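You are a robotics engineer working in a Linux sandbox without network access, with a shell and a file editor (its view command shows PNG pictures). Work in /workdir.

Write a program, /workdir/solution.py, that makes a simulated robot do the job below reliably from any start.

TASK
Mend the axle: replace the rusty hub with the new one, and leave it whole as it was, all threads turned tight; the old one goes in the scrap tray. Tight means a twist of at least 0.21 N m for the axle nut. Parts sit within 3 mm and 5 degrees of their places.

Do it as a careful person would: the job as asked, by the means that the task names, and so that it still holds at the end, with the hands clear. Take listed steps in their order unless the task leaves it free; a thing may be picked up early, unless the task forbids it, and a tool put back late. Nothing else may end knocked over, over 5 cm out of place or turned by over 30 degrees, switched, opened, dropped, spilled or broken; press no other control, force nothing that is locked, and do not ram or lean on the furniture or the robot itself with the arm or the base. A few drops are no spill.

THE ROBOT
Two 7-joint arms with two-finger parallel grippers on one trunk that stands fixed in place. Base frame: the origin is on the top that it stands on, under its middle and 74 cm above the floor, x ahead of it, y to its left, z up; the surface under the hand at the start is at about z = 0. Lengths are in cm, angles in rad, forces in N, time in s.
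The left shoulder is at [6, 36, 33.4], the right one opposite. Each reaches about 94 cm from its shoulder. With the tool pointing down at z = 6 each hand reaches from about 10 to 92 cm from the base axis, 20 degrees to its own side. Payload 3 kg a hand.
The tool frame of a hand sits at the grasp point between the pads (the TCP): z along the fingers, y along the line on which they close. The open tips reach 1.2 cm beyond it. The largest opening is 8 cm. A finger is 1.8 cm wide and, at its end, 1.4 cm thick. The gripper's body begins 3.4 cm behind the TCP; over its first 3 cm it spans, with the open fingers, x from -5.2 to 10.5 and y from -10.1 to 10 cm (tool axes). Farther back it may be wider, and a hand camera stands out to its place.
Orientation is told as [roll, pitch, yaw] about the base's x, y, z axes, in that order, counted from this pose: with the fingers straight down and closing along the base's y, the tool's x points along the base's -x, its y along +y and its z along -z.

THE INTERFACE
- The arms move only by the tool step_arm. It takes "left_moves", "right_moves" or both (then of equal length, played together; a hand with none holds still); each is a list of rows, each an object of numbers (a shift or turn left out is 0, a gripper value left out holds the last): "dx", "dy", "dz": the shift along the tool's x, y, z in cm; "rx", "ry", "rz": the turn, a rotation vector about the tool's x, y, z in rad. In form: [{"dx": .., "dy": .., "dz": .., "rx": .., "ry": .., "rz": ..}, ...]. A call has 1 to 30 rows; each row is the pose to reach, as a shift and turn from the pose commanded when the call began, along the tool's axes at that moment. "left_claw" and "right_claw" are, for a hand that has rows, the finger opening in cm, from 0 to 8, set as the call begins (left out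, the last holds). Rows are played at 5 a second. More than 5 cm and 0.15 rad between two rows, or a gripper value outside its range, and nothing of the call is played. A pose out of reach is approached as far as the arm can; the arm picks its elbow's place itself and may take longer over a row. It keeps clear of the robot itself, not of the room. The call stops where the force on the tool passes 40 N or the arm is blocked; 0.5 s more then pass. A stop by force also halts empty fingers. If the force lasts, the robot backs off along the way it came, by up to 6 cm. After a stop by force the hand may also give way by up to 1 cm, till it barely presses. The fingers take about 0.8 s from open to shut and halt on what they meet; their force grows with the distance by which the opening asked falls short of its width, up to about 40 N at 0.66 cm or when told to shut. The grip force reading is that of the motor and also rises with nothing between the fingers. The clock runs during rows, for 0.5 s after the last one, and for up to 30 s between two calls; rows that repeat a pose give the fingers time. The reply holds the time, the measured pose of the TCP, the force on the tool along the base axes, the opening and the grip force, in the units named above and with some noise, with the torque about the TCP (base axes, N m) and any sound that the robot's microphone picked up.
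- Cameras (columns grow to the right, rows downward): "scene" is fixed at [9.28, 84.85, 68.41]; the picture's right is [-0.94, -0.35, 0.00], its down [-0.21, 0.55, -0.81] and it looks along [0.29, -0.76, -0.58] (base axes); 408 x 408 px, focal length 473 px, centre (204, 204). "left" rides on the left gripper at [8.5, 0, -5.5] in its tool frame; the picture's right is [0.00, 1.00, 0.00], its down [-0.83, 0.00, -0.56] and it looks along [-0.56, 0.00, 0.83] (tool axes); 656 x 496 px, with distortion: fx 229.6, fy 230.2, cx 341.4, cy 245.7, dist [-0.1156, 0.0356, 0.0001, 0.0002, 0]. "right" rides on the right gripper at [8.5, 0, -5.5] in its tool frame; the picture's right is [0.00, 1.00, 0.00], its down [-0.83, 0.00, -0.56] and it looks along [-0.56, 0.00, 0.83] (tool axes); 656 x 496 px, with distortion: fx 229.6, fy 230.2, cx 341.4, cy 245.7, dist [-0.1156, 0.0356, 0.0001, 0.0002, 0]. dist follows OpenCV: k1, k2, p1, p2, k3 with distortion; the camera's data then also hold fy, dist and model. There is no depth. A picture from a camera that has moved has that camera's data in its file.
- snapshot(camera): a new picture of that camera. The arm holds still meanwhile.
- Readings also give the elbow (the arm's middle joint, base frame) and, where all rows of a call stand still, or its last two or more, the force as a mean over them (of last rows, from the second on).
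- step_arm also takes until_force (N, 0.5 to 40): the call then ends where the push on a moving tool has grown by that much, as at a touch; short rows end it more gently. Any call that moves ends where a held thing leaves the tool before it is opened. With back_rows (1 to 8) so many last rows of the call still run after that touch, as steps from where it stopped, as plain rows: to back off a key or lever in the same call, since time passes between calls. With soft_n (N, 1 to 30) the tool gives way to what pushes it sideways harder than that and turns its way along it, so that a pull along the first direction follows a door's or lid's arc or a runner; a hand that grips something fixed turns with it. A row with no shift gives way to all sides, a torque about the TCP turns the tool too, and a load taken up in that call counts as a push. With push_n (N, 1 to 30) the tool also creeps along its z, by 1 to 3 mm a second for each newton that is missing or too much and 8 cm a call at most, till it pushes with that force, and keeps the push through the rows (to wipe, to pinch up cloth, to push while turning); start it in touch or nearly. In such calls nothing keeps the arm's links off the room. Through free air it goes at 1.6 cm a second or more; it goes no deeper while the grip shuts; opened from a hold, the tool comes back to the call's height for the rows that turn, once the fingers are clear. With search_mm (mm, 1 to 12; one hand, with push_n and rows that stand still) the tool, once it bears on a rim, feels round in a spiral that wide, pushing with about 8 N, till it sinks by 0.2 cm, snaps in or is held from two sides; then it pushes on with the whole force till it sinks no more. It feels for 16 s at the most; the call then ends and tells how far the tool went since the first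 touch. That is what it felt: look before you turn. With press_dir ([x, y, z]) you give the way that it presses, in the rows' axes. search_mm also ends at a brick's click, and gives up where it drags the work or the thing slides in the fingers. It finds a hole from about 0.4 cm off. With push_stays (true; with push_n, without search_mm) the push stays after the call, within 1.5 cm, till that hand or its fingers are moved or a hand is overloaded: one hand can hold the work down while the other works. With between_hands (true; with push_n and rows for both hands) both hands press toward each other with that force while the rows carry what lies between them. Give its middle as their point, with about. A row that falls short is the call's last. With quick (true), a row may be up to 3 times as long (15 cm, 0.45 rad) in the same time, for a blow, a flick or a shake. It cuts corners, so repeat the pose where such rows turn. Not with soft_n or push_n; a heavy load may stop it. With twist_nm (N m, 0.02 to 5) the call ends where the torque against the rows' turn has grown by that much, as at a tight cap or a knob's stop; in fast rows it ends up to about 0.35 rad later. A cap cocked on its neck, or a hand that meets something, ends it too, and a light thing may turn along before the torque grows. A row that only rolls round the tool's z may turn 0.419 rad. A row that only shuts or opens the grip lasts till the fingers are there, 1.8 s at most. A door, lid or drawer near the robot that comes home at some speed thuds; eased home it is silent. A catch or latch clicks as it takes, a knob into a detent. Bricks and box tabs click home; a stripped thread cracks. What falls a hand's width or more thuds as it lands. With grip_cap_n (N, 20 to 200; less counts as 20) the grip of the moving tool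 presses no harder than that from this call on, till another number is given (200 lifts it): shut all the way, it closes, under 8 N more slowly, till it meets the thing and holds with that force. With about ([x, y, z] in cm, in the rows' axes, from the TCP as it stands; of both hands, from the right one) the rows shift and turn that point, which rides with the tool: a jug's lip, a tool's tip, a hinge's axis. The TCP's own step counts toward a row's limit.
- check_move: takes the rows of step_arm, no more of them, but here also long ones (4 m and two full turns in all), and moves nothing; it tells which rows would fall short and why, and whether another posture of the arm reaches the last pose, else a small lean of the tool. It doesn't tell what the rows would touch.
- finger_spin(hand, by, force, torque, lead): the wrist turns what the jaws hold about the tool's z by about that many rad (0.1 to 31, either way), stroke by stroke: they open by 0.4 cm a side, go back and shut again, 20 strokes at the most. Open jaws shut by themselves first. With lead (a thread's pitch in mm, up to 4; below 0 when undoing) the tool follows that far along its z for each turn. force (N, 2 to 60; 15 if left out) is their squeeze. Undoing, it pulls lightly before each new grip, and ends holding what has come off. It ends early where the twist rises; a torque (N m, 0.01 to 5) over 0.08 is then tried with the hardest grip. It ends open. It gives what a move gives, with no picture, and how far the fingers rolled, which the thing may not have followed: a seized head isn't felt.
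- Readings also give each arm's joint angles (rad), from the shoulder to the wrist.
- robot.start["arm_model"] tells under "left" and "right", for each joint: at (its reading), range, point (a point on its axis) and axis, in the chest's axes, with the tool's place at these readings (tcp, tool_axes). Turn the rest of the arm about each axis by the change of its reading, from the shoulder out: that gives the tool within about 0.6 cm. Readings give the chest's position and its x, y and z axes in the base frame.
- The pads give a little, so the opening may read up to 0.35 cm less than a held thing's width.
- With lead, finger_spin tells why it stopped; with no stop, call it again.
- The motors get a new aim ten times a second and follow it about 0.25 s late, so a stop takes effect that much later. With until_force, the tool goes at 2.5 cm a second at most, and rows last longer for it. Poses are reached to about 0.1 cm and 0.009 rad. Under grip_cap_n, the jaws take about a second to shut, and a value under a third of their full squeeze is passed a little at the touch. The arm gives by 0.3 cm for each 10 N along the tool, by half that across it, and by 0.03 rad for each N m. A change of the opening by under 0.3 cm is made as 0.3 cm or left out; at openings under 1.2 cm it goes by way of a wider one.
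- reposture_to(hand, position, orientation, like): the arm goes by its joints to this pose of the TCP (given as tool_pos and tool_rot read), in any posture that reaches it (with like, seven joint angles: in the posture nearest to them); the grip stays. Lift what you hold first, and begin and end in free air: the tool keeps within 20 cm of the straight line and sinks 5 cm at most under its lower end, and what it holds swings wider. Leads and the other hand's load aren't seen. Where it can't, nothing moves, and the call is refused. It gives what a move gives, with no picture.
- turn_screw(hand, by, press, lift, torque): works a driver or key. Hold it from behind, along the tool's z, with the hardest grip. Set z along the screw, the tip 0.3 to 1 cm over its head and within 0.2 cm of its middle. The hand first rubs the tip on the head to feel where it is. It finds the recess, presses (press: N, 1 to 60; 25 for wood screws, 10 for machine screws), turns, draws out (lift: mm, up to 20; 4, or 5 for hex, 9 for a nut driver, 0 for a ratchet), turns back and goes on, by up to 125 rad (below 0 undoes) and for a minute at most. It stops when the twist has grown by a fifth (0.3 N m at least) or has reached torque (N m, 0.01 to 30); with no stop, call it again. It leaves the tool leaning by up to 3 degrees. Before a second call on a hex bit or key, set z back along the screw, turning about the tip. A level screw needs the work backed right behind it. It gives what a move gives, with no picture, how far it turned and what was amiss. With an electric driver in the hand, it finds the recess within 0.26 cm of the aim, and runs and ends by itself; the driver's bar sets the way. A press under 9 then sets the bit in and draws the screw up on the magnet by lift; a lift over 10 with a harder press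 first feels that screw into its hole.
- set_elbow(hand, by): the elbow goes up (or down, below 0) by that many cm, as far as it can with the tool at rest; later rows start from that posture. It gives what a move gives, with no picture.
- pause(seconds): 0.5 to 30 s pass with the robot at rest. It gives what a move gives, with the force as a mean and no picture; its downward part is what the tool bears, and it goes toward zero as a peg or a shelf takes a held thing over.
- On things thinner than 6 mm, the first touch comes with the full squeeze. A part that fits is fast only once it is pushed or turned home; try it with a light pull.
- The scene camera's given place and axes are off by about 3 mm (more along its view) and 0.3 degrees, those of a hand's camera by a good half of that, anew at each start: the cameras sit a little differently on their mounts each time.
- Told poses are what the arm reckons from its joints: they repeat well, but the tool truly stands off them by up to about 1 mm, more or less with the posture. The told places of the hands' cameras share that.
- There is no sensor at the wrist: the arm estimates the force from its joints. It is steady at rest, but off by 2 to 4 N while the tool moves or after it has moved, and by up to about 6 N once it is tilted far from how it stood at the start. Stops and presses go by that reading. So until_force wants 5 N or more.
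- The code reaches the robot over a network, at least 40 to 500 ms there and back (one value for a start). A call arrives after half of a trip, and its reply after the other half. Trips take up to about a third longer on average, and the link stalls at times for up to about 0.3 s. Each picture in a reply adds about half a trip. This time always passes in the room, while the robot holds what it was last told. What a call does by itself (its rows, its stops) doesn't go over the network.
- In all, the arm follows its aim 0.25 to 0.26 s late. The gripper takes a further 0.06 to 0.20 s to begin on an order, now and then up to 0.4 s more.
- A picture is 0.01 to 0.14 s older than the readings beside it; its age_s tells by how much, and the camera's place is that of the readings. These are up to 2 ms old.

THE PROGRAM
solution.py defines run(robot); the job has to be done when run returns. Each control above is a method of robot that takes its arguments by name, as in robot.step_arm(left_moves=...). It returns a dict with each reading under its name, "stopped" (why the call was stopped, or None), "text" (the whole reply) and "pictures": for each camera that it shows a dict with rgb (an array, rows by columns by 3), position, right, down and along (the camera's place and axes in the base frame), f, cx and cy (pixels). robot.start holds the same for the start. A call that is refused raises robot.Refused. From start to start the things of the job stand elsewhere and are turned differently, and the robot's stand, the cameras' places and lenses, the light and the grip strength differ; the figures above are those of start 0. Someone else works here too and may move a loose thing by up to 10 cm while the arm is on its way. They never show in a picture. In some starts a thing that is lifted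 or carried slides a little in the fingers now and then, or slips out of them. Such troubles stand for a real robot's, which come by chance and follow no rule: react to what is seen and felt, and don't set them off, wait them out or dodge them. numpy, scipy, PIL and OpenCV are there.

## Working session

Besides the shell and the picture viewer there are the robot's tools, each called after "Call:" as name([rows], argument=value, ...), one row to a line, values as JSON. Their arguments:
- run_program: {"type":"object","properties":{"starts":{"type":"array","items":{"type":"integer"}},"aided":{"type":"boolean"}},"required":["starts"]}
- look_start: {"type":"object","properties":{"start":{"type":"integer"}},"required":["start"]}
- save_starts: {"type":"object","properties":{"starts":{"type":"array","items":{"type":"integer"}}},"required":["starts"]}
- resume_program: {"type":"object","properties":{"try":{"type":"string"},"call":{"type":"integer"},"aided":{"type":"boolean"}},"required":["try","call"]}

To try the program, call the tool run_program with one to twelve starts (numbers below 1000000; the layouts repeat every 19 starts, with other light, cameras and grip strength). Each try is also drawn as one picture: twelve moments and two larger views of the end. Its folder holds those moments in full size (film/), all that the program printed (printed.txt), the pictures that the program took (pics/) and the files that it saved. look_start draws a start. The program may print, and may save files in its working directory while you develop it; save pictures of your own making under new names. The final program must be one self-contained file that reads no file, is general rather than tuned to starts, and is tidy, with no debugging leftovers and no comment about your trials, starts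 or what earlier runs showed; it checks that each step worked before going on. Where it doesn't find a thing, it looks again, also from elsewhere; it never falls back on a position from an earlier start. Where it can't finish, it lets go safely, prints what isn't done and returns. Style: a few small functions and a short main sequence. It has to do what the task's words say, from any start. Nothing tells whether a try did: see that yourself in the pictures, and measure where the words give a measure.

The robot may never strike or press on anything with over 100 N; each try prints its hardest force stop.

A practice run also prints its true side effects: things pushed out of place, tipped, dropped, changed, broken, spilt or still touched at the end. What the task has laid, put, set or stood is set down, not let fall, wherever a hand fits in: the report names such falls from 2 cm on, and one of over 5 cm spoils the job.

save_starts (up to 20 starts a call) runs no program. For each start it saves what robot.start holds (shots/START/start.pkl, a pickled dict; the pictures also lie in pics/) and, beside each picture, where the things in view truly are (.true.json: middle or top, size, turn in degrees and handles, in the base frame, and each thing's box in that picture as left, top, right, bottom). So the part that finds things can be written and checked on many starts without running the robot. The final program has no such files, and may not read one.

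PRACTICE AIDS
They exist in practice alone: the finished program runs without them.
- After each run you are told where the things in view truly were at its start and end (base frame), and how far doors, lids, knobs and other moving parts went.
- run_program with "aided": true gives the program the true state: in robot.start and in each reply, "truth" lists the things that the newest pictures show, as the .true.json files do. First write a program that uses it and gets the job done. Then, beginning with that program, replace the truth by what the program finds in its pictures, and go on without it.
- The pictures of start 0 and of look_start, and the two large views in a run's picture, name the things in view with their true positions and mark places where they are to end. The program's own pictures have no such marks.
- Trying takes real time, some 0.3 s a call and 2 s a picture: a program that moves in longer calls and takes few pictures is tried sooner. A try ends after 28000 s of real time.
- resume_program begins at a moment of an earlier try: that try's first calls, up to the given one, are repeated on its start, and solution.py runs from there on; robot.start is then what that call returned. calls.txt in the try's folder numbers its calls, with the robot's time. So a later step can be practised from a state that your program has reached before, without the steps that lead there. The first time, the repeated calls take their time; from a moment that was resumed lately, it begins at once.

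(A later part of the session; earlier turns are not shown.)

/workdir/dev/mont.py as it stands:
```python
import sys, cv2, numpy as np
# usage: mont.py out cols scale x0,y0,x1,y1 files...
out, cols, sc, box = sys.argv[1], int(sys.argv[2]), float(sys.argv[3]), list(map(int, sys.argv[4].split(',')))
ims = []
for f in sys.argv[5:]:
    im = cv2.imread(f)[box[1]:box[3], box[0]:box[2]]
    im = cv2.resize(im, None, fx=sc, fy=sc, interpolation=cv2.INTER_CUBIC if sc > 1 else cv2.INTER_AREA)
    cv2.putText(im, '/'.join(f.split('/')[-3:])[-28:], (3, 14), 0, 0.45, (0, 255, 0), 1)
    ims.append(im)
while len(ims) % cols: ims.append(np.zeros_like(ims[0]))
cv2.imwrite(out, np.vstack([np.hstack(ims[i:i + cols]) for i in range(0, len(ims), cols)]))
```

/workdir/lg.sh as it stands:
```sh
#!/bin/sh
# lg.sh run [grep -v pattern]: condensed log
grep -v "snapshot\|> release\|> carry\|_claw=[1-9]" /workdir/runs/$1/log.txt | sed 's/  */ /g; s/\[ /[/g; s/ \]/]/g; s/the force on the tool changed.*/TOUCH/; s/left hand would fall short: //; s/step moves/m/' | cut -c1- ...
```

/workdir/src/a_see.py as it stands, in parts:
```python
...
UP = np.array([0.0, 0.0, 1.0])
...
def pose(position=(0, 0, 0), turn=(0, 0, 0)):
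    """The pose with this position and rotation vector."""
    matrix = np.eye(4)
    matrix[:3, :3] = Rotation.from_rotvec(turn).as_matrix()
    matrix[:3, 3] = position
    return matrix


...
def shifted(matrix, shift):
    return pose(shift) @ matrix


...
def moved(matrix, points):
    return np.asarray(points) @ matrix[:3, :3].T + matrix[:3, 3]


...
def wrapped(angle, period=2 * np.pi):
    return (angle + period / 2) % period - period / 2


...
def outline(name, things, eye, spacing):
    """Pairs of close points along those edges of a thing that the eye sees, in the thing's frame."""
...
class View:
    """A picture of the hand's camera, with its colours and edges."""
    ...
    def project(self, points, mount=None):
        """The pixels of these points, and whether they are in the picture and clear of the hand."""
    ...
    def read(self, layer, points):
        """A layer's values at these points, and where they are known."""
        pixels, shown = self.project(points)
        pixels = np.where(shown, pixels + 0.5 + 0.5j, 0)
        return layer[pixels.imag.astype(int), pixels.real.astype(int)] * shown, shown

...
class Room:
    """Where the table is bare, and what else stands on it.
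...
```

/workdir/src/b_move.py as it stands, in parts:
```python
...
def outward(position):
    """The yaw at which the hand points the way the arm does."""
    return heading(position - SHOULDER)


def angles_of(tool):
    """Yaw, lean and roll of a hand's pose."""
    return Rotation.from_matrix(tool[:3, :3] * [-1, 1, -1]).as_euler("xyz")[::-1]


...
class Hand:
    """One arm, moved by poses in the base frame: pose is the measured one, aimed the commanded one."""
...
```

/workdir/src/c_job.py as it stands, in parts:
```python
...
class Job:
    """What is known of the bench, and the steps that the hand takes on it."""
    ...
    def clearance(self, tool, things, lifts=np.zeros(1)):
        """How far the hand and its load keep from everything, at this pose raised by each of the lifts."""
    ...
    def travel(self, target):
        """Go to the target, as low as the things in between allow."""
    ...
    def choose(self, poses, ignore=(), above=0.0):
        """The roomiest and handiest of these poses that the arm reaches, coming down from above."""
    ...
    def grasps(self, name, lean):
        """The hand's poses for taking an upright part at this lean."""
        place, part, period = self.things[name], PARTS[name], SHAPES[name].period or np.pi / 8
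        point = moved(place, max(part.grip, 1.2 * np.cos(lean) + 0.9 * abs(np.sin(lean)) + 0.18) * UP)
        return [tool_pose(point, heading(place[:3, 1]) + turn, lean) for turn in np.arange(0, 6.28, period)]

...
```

```bash
cd /workdir; ./lg.sh 020_start0 150 | sed -n '/> take_off spacer/,$p' | grep -v "> check\|> set_down"
```

```text
 65 340.9 > take_off spacer 
 65 340.9 > take spacer at [35.07 14. 11.86] yaw 0 tilt 0 ERR [0.07 0. -0.04] true tilt 0 yaw -90.0
 68 346.1 m=8 [34.99 14.03 18.41] [0. -0.01 -0.78] F [0. -0. 1.] op 6.33 
 69 346.1 axle [35.04 13.98 0.02] [-0.04 -0.03 0.] 
 70 348.3 m=2 [35. 14.02 18.39] [0. -0. -0.79] F [-0. -0. 1.] op 6.33 
 71 352.1 m=14 force=8 [35.02 13.97 12.8] [0. -0. -0.79] F [1. 1. 1.] op 6.33 
 72 352.1 axle [35.08 13.97 0.02] [0.04 -0.01 0.] 
 73 354.4 m=1 _claw=0 [35.03 13.98 12.8] [0. -0. -0.79] F [2. 1. 1.] op 3.42 
 74 357.0 m=8 [35. 13.99 13.78] [0. -0. -0.79] F [-0. 1. -1.] op 3.42 
 75 358.7 m=4 [35.02 13.97 17.9] [0. -0. -0.79] F [-0. 2. -1.] op 3.42 
 77 364.1 m=17 [43.43 26.97 2.84] [0.01 0. 0.19] F [-3. 1. 1.] op 3.42 
 78 364.1 grip spacer e=0.64 [-0.08 -0.02 1.43] change [-0.04 -0.04 0.05 -0.01 0. 0.] at [43.51 26.97 1.86] yaw 56 tilt 1 ERR [0.11 -0.03 -0.04] true 
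 79 366.2 m=2 [43.41 26.96 2.65] [-0. -0.01 0.19] F [-1. 2. 1.] op 3.42 
 80 368.7 m=11 force=8 [43.41 27.01 1.59] [0.01 -0.01 0.19] F [-0. 2. -0.] op 3.42 TOUCH
 82 371.7 m=3 [43.32 27.04 4.56] [-0. -0. 0.19] F [-1. 1. -1.] op 5.11 
 84 378.0 m=24 [42.85 24.62 11.32] [0. 0.6 -1.83] F [1. -0. -1.] op 5.11 
 85 379.3 m=2 [42.85 24.63 7.9] [0.01 0.59 -1.83] F [0. 0. 0.] op 5.11 
 86 379.3 measure spacer True e=0.74 c=1.00 at [43.39 27.09 0.43] yaw 56 tilt 0 ERR [0.09 -0.01 -0.07] true tilt 0 yaw -34.0
 86 379.3 < take_off spacer True at [43.39 27.09 0.43] yaw 56 tilt 0 ERR [0.09 -0.01 -0.07] true tilt 0 yaw -34.0 cpu 14
 86 379.3 > scrap rusty hub 
 88 385.2 m=19 [27.43 -12.09 24.17] [-0.01 0.59 -1.16] F [0. 2. -1.] op 5.11 
 89 385.2 measure tray True e=0.95 c=1.00 at [26.46 -10. -0.01] yaw 75 tilt 0 ERR [0.06 0. -1.81] true tilt 0 yaw -105.0
 89 385.2 > take rusty hub at [35.08 13.97 8.82] yaw 2 tilt 0 ERR [0.08 -0.03 0.02] true tilt 0 yaw -90.0
 92 391.1 m=11 [35.03 14.05 18.38] [0.01 0.65 -1.53] F [0. -1. -0.] op 8.0 
 93 391.1 axle [35.06 13.96 0.02] [-0.02 -0.01 -0.] 
 94 393.4 m=2 [35.06 13.93 18.41] [-0. 0.65 -1.57] F [0. -0. -1.] op 8.0 
 95 397.9 m=18 force=8 [35.06 14. 10.96] [-0. 0.65 -1.57] F [-0. 0. -2.] op 8.0 
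 96 397.9 axle [35.05 13.99 0.02] [-0. 0.03 -0.] 
 97 401.0 m=1 _claw=0 [35.04 14. 10.96] [-0. 0.65 -1.57] F [0. 0. -1.] op 5.19 
 98 403.5 m=8 [35.03 14.01 12.05] [-0. 0.65 -1.57] F [-1. -0. -13.] op 5.19 
 99 405.6 m=6 [35.02 13.99 21.2] [-0. 0.65 -1.57] F [1. -0. -12.] op 5.19 
101 411.4 m=21 [26.4 -9.96 6.61] [0. 0.65 -1.39] F [-0. 2. -12.] op 5.19 
102 411.4 grip rusty hub e=0.68 [-2.92 0.05 3.74] change [-0.03 0.02 -0.03 -0.02 -0.01 0.02] at [26.46 -9.99 4.47] yaw 10 tilt 1 ERR [0.06 0.01 0.07] 
103 413.5 m=2 [26.36 -9.97 6.37] [0. 0.66 -1.37] F [-1. 0. -11.] op 5.19 
104 416.2 m=11 force=8 [26.44 -10.04 5.2] [0. 0.65 -1.37] F [0. 1. -11.] op 5.19 TOUCH
106 419.1 m=3 [26.39 -9.99 9.23] [0. 0.65 -1.37] F [0. 0. -2.] op 6.78 
108 421.2 m=4 [27.52 -12.36 12.63] [0. 0.6 -1.16] F [0. 1. -1.] op 6.78 
109 421.2 measure rusty hub True e=0.63 c=1.00 at [26.48 -10.04 3.02] yaw 13 tilt 0 ERR [0.08 -0.04 0.02] true tilt 0 yaw -79.0
109 421.2 < scrap rusty hub True at [26.48 -10.04 3.02] yaw 13 tilt 0 ERR [0.08 -0.04 0.02] true tilt 0 yaw -79.0 cpu 15
109 421.2 > put_on new hub 
109 421.2 > take new hub at [38.05 37.44 2.53] yaw 11 tilt 0 ERR [-0.25 -0.06 -0.07] true tilt 0 yaw 101.0
112 428.0 m=22 [34.81 20.58 14.44] [-0.01 0.6 -1.33] F [-0. 0. -3.] op 8.0 the force on the tool passed its limit at 47 N (the readings
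112 428.0 SETBACK the arm was stopped (stopped in row 16 (left hand): the force on the tool passed its limit at 47 N (the readings are from after the 
112 428.0 SETBACK the arm was stopped (stopped in row 16 (left hand): the force on the tool passed its limit at 47 N (the readings are from after the 
112 428.0 > let_go 
114 430.5 m=2 [34.79 20.61 14.97] [-0.01 0.61 -1.33] F [1. 1. -2.] op 8.0 
116 435.8 m=20 [39.63 39.38 12.17] [0.01 0.6 0.85] F [-1. -1. 0.] op 8.0 
117 435.8 measure new hub True e=0.80 c=1.00 at [38.31 37.47 2.62] yaw 11 tilt 0 ERR [0.01 -0.03 0.02] true tilt 0 yaw 101.0
117 435.8 > put_on new hub 
117 435.8 > take new hub at [38.31 37.47 2.62] yaw 11 tilt 0 ERR [0.01 -0.03 0.02] true tilt 0 yaw 101.0
120 441.2 m=9 [38.32 37.47 8.45] [-0. 0.65 1.76] F [-0. 3. 2.] op 8.0 
121 441.2 measure new hub True e=0.76 c=1.00 at [38.32 37.47 2.63] yaw 11 tilt 0 ERR [0.02 -0.03 0.03] true tilt 0 yaw 101.0
122 445.0 m=10 force=8 [38.28 37.49 4.83] [-0. 0.65 1.76] F [-0. 0. -0.] op 8.0 
123 445.0 measure new hub True e=0.81 c=1.00 at [38.32 37.5 2.61] yaw 11 tilt 0 ERR [0.02 0. 0.01] true tilt 0 yaw 101.0
124 448.0 m=1 _claw=0 [38.28 37.5 4.83] [0. 0.65 1.76] F [-0. 0. 0.] op 5.19 
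125 449.3 m=2 [38.25 37.48 6.35] [0. 0.65 1.76] F [0. 1. -13.] op 5.19 
125 449.3 > slide_on new hub 
126 449.3 check: NO row 5, 6 (row 5: joint 5, 6 at its end (1 is at the shoulder); short by 1.2 cm and 1.082 rad; another 
128 455.3 m=20 [34.96 14.07 21.37] [-0. 0.65 1.6] F [-1. 1. -11.] op 5.19 
129 455.3 grip new hub e=0.76 [-2.9 -0.01 3.82] change [-0. 0.03 -0.03 -0. 0. 0.] at [34.98 14.08 19.17] yaw 2 tilt 0 ERR [0.08 -0.02 0.07] true tilt 
129 455.3 axle [35.02 14.02 0.02] [-0.03 0.03 -0.] 
130 458.1 m=2 [35.01 13.89 20.62] [-0. 0.65 1.6] F [-0. 1. -11.] op 5.19 
131 459.4 m=2 [35.05 13.98 20.58] [-0. 0.65 1.6] F [-1. -0. -10.] op 5.19 
132 464.1 m=24 force=8 [35.01 13.98 15.83] [-0. 0.65 1.6] F [-2. 1. -11.] op 5.19 TOUCH
133 473.2 m=2 ush_n=9 ch_mm=4 [34.97 13.99 11.05] [-0. 0.65 1.6] F [4. -1. -11.] op 5.19 it sank and bears again, or is held from two sides; the comm
135 477.8 m=5 [34.99 14.13 18.59] [-0. 0.65 1.6] F [-0. 1. -1.] op 6.78 
137 483.3 m=20 [37.02 12.53 18.46] [-0. 0.6 -0.65] F [0. 0. -0.] op 6.78 
138 483.3 measure new hub True e=0.77 c=1.00 at [35.03 13.98 8.85] yaw 2 tilt 0 ERR [0.03 -0.02 0.05] true tilt 0 yaw 92.0
138 483.3 < put_on new hub True at [35.03 13.98 8.85] yaw 2 tilt 0 ERR [0.03 -0.02 0.05] true tilt 0 yaw 92.0 cpu 17
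138 483.3 > put_on spacer 
138 483.3 > take spacer at [43.39 27.09 0.43] yaw 56 tilt 0 ERR [0.09 -0.01 -0.07] true tilt 0 yaw -34.0
141 490.4 m=16 [43.42 27.1 4.07] [0. 0. 0.2] F [-0. 0. 2.] op 6.38 
142 490.4 measure spacer True e=0.70 c=1.00 at [43.45 27.1 0.4] yaw 56 tilt 0 ERR [0.15 0. -0.1] true tilt 0 yaw -34.0
143 493.6 m=8 force=8 [43.4 27.07 1.28] [0. 0.01 0.19] F [0. 2. 1.] op 6.38 
144 493.6 measure spacer True e=0.63 c=1.00 at [43.45 27.09 0.4] yaw 56 tilt 0 ERR [0.15 -0.01 -0.1] true tilt 0 yaw -34.0
145 495.9 m=1 _claw=0 [43.4 27.09 1.28] [0. 0.01 0.19] F [0. 2. 1.] op 3.42 
146 497.2 m=2 [43.31 27.03 2.82] [0. 0.01 0.19] F [2. 2. -1.] op 3.42 
146 497.2 > slide_on spacer 
148 502.3 m=17 [34.88 14.08 17.87] [0. 0. -0.57] F [1. 1. 1.] op 3.42 
149 502.3 grip spacer e=0.75 [-0.09 0.07 1.29] change [-0.03 0.08 -0.03 0. -0.01 -0.] at [34.99 14.1 17.03] yaw 12 tilt 1 ERR [0.19 -0. -0.07] true ti
149 502.3 axle [35.04 14.02 0.02] [0.02 -0. -0.] 
150 504.4 m=2 [34.91 14. 17.18] [0. 0.01 -0.57] F [-0. 1. 2.] op 3.42 
151 508.8 m=18 force=8 [35.02 13.97 12.66] [0. 0.01 -0.57] F [-0. 2. 2.] op 3.42 TOUCH
153 511.8 m=4 [34.86 13.96 18.72] [0. 0.01 -0.57] F [0. 1. 1.] op 5.11 
155 514.7 m=6 [37.12 12.51 19.25] [0. 0.6 -0.65] F [-1. 1. 0.] op 5.11 
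156 514.7 measure spacer True e=0.61 c=1.00 at [35.08 14.02 11.83] yaw 12 tilt 0 ERR [0.18 0.02 -0.07] true tilt 0 yaw -78.0
156 514.7 < put_on spacer True at [35.08 14.02 11.83] yaw 12 tilt 0 ERR [0.18 0.02 -0.07] true tilt 0 yaw -78.0 cpu 18
156 514.7 > put_on nut 
156 514.7 > take nut at [39.55 1.6 0.76] yaw 57 tilt 0 ERR [0.05 -0. 0.06] true tilt 0 yaw 176.0
159 523.0 m=24 [38.78 5.03 12.64] [0. 0.19 2.81] F [-2. 0. 2.] op 5.81 
160 526.3 m=12 [39.48 1.63 4.57] [-0. -0. 1.51] F [-1. 2. 2.] op 5.81 
161 526.3 measure nut True e=0.89 c=1.00 at [39.58 1.57 0.72] yaw 56 tilt 0 ERR [0.08 -0.03 0.02] true tilt 0 yaw 176.0
162 528.3 m=2 [39.62 1.55 4.55] [-0. -0. 1.5] F [-0. 3. 1.] op 5.81 
163 530.9 m=8 force=8 [39.57 1.64 1.44] [-0. -0. 1.5] F [-0. 1. 2.] op 5.81 
164 530.9 measure nut True e=0.89 c=1.00 at [39.57 1.55 0.76] yaw 56 tilt 0 ERR [0.07 -0.05 0.06] true tilt 0 yaw 176.0
165 533.1 m=2 [39.6 1.54 1.41] [-0. -0. 1.51] F [-0. 1. 2.] op 5.81 
166 534.6 m=1 _claw=0 [39.6 1.55 1.42] [-0. -0. 1.51] F [0. 2. 2.] op 2.94 
167 535.9 m=2 [39.61 1.56 2.94] [-0. -0. 1.51] F [-0. 0. -0.] op 2.94 
167 535.9 > slide_on nut 
168 535.9 check: NO row 5, 6 (row 5: joint 2, 7 at its end (1 is at the shoulder); short by 1.4 cm and 1.885 rad; another 
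169 535.9 check: NO row 5, 6, 7 (row 5: joint 2, 7 at its end (1 is at the shoulder); short by 1.4 cm and 2.199 rad; anoth
170 535.9 check: NO row 5, 6 (row 5: joint 2, 7 at its end (1 is at the shoulder); short by 1.7 cm and 2.286 rad; another 
172 543.5 m=24 [35.54 12.65 18.21] [-0. -0. -1.99] F [-0. 0. 1.] op 2.94 
173 545.5 m=5 [35.03 14.05 17.87] [0. -0. -1.64] F [1. 2. 1.] op 2.94 
174 545.5 grip nut e=0.84 [-0. 0.05 1.36] change [-0. 0.01 0. 0. -0. 0.01] at [35.08 14.05 17.21] yaw -124 tilt 0 ERR [0.08 0.05 0.11] true tilt 0 yaw
174 545.5 axle [35.03 14. 0.02] [-0.01 -0.02 0.] 
175 547.7 m=2 [34.98 14.06 17.2] [-0. 0. -1.63] F [0. 0. 2.] op 2.94 
176 550.9 m=12 force=8 [35.03 14.05 14.65] [-0. 0. -1.63] F [-1. 0. 2.] op 2.93 TOUCH
176 550.9 > tighten nut 
177 617.3 fing by=25.1 orque=0.4 [35.01 14. 14.18] [0.01 0.01 1.5] F [-2. 0. 2.] op 4.56 fingers rolled: 18.85
178 682.8 fing by=25.1 orque=0.4 [35.01 14.04 13.88] [0.01 0.01 1.49] F [-1. 1. 1.] op 4.54 fingers rolled: 15.708
179 709.3 fing by=25.1 orque=0.4 [34.97 14. 13.79] [0.01 -0. 2.55] F [0. 1. -0.] op 4.54 the twist at the wrist rose to the torque asked for fingers r
181 712.0 m=4 [34.97 14.08 18.82] [0.01 -0. 2.55] F [0. -0. 1.] op 4.54 
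183 718.3 m=24 [36.67 12.56 20.65] [0. 0.53 -0.99] F [0. -0. -1.] op 4.54 
184 720.0 m=4 [36.97 12.44 20.82] [-0. 0.6 -0.65] F [-1. 1. 0.] op 4.54 
185 720.0 measure nut True e=0.87 c=1.00 at [35.01 13.99 13.19] yaw 115 tilt 0 ERR [0.01 -0.01 0.19] true tilt 0 yaw -5.0
185 720.0 < put_on nut True at [35.01 13.99 13.19] yaw 115 tilt 0 ERR [0.01 -0.01 0.19] true tilt 0 yaw -5.0 cpu 19
185 720.0 > put_on cap 
185 720.0 > take cap at [47.53 -3.53 2.15] yaw -11 tilt 0 ERR [0.03 0.07 -0.05] true tilt 0 yaw -101.0
188 725.4 m=9 [47.5 -3.5 7.38] [-0.01 0. -0.98] F [-2. 2. 1.] op 7.45 
189 725.4 measure cap True e=0.75 c=1.00 at [47.58 -3.61 2.18] yaw -11 tilt 0 ERR [0.08 -0.01 -0.02] true tilt 0 yaw -101.0
190 727.4 m=2 [47.55 -3.59 7.48] [-0.01 0. -0.98] F [-1. 1. 1.] op 7.45 
191 730.7 m=12 force=8 [47.6 -3.57 2.64] [0. 0. -0.98] F [-1. 0. 2.] op 7.45 
192 730.7 measure cap True e=0.70 c=1.00 at [47.58 -3.59 2.23] yaw -11 tilt 0 ERR [0.08 0.01 0.03] true tilt 0 yaw -101.0
193 733.5 m=1 _claw=0 [47.58 -3.59 2.65] [0. 0. -0.98] F [-1. 0. 2.] op 4.54 
194 734.9 m=2 [47.56 -3.58 4.13] [0. 0. -0.98] F [-1. 1. -1.] op 4.54 
194 734.9 > slide_on cap 
196 740.5 m=20 [35.07 14.03 19.17] [0. -0. -0.59] F [0. 1. 1.] op 4.54 
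197 740.5 grip cap e=0.82 [0.02 0.01 2.6] change [0.02 0.02 -0.02 -0. 0. 0.] at [35.07 14.05 18.77] yaw 11 tilt 0 ERR [0.07 -0.05 -0.03] true tilt 0 y
197 740.5 axle [35.02 14.02 0.01] [-0.01 0.02 -0.01] 
198 742.7 m=2 [35.09 14. 18.4] [0. -0. -0.59] F [0. 1. 1.] op 4.54 
199 746.9 m=17 force=8 [35.07 13.99 14.18] [0. -0. -0.59] F [-2. -0. 2.] op 4.54 TOUCH
199 746.9 > press_home cap 
200 749.4 m=8 ush_n=20 [35.08 13.95 14.08] [0. -0. -0.59] F [-8. 2. 22.] op 4.54 heard: snap
202 753.5 m=4 [35.03 14. 18.49] [0. -0. -0.59] F [-1. 0. -2.] op 6.35 
204 756.2 m=7 [37.15 12.56 22.9] [0.01 0.6 -0.64] F [-2. -0. -0.] op 6.35 
205 756.2 measure cap True e=0.85 c=1.00 at [35.02 13.99 13.66] yaw 11 tilt 0 ERR [0.02 -0.01 -0.04] true tilt 0 yaw -79.0
205 756.2 < put_on cap True at [35.02 13.99 13.66] yaw 11 tilt 0 ERR [0.02 -0.01 -0.04] true tilt 0 yaw -79.0 cpu 19
205 756.2 END cpu 19.328759132
```

View /workdir/runs/020_start0/film.png

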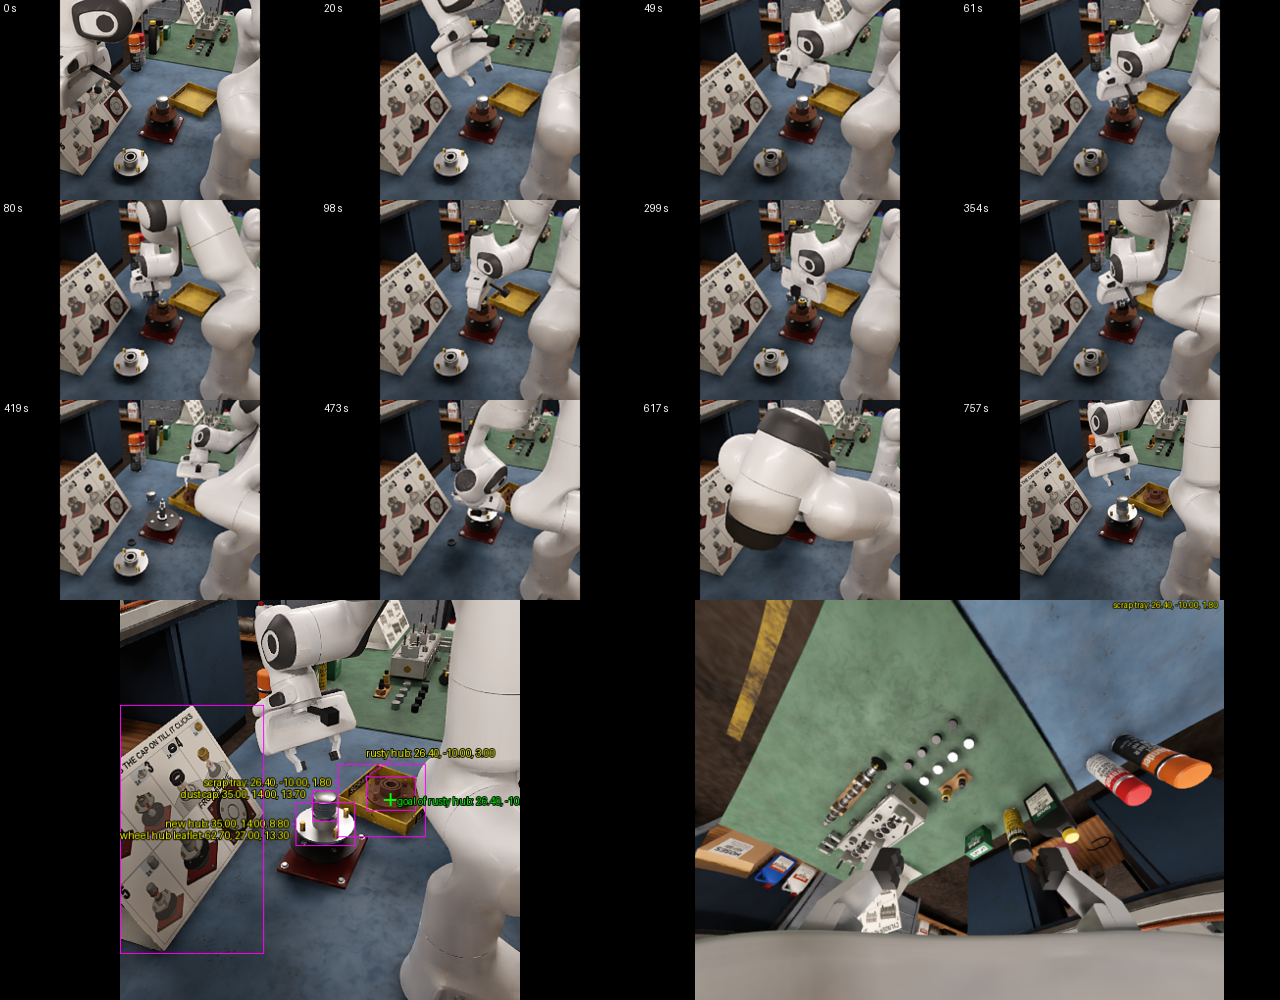

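```bash
cd /workdir; cat > dev/u.py <<'E'
import sys,pickle,glob,time,types
exec(open('/workdir/src/a_see.py').read()+open('/workdir/src/b_move.py').read()+open('/workdir/src/c_job.py').read())
np.set_printoptions(precision=2,suppress=True,linewidth=200)
def load(f): return pickle.load(open(f,'rb'))
def shot(f,mount=None):
    d=load(f); p=dict(d['pic'],rgb=cv2.imdecode(d['png'],1)); d['view']=View(p,d['opening'],d['mount'] if mount is None else mount,d['white']); return d
def fakejob(run,n):
    fs=sorted(glob.glob(f'/workdir/runs/{run}/v*.pkl')); d=shot(f'/workdir/runs/{run}/v{n:03d}.pkl')
    j=Job.__new__(Job); j.things=d['things']; j.held,j.grip,j.mount,j.white=d['held'],d['grip'],d['mount'],d['white']
    h=j.hand=Hand.__new__(Hand); h.aimed=h.pose=d['tool']; h.opening=d['opening']; h.wrist=wrapped(angles_of(h.pose)[0]-outward(h.pose[:3,3]))
    j.room=Room([shot(f)['view'] for f in fs[:5]],shot(fs[5])['things']); return j,d
def draw(view,things,names,box=None,sc=3,gain=.75,out=640):
    im=view.picture['rgb'][...,::-1]; pts=[np.zeros(0,complex)]
    for n in names:
        px,sh=view.project(moved(things[n],outline(n,things,view.eye,.25))[:,0]); pts.append(px[sh])
    px=np.concatenate(pts)
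    if box is None:
        c=px.mean() if len(px) else 340+240j; h=int(320/sc); box=(int(c.real)-h,int(c.imag)-h,2*h)
    x0,y0,w=box; sc=out/w; M=np.float32([[sc,0,-(x0-.5)*sc-.5],[0,sc,-(y0-.5)*sc-.5]])
    im=cv2.warpAffine((255*(im/255.)**gain).astype(np.uint8),M,(out,out),flags=cv2.INTER_CUBIC)
    for p in px: cv2.circle(im,(int((M[0]@[p.real,p.imag,1])*16),int((M[1]@[p.real,p.imag,1])*16)),12,(0,255,0),-1,cv2.LINE_AA,4)
    return im
def sheet(ims,cols,f='/workdir/v/m.png',sc=1):
    ims=list(ims)
    while len(ims)%cols: ims.append(np.zeros_like(ims[0]))
    im=np.vstack([np.hstack(ims[i:i+cols]) for i in range(0,len(ims),cols)]); cv2.imwrite(f,cv2.resize(im,None,fx=sc,fy=sc,interpolation=cv2.INTER_AREA))
def label(im,t): cv2.putText(im,t,(4,14),0,.5,(0,255,255),1); return im
E
cat > dev/t4.py <<'E'
exec(open('dev/u.py').read())
j,d=fakejob('020_start0',109); j.hand.reaches=lambda *a:True
tool=j.choose(j.grasps('new hub',.65),['new hub'],6); print(angles_of(tool))
def play(path,**k):
    for i,t in enumerate(path): print(i+1,t[:3,3],angles_of(t),j.clearance(t,j.things).round(1),'pin in tool',moved(np.linalg.inv(t),[35,14,15.2]))
    j.hand.pose=path[-1]; return True
j.hand.play=play; j.travel(shifted(tool,3.6*UP))
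E
python3 dev/t4.py | sed -n '1p;9,20p'
```

```text
[-1.38  0.65  0.  ]
8 [32.03  8.98 14.77] [-1.25  0.62  0.  ] [2.] pin in tool [3.37 4.39 1.88]
9 [32.33 10.41 16.64] [-1.26  0.62 -0.  ] [1.6] pin in tool [1.27 3.64 2.69]
10 [32.94 13.25 16.39] [-1.27  0.63 -0.  ] [1.3] pin in tool [-0.62  2.19  1.03]
11 [33.24 14.68 15.27] [-1.28  0.63  0.  ] [2.1] pin in tool [-0.98  1.49 -0.62]
12 [33.54 16.1  14.15] [-1.28  0.63  0.  ] [1.3] pin in tool [-1.34  0.81 -2.28]
13 [34.14 18.94 14.4 ] [-1.3   0.63  0.  ] [1.5] pin in tool [-3.55 -0.51 -3.6 ]
14 [34.74 21.79 14.15] [-1.31  0.63  0.  ] [1.2] pin in tool [-5.49 -1.76 -5.35]
15 [35.34 24.64 12.9 ] [-1.32  0.64 -0.  ] [2.1] pin in tool [-6.85 -2.95 -7.94]
16 [35.64 26.06 11.03] [-1.33  0.64  0.  ] [2.3] pin in tool [ -6.78  -3.52 -10.24]
17 [35.95 27.48  9.15] [-1.34  0.64  0.  ] [2.] pin in tool [ -6.72  -4.07 -12.55]
18 [36.55 30.33  8.9 ] [-1.35  0.64  0.  ] [4.2] pin in tool [ -8.69  -5.11 -14.38]
19 [37.15 33.17  8.65] [-1.36  0.65  0.  ] [3.1] pin in tool [-10.68  -6.1  -16.25]
```

```bash
cd /workdir; grep -n "tilt\|180" runs/014_start19/printed.txt | head -5 | cut -c1-200; python3 dev/mont.py v/m.png 8 0.55 120,60,560,420 $(ls runs/014_start19/pics/*_left.png | head -24)
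```

```text
2:LOST dust cap [35. 14.  0.] ([31.1, 1.8, 2.2], 180)
3:TIPPED {'name': 'dust cap', 'centre': [31.1, 1.8, 2.2], 'size': [4.7, 4.7, 4.4], 'yaw': -150.0, 'tilt': 180, 'foot_top_z': [0.0, 4.5]}
```

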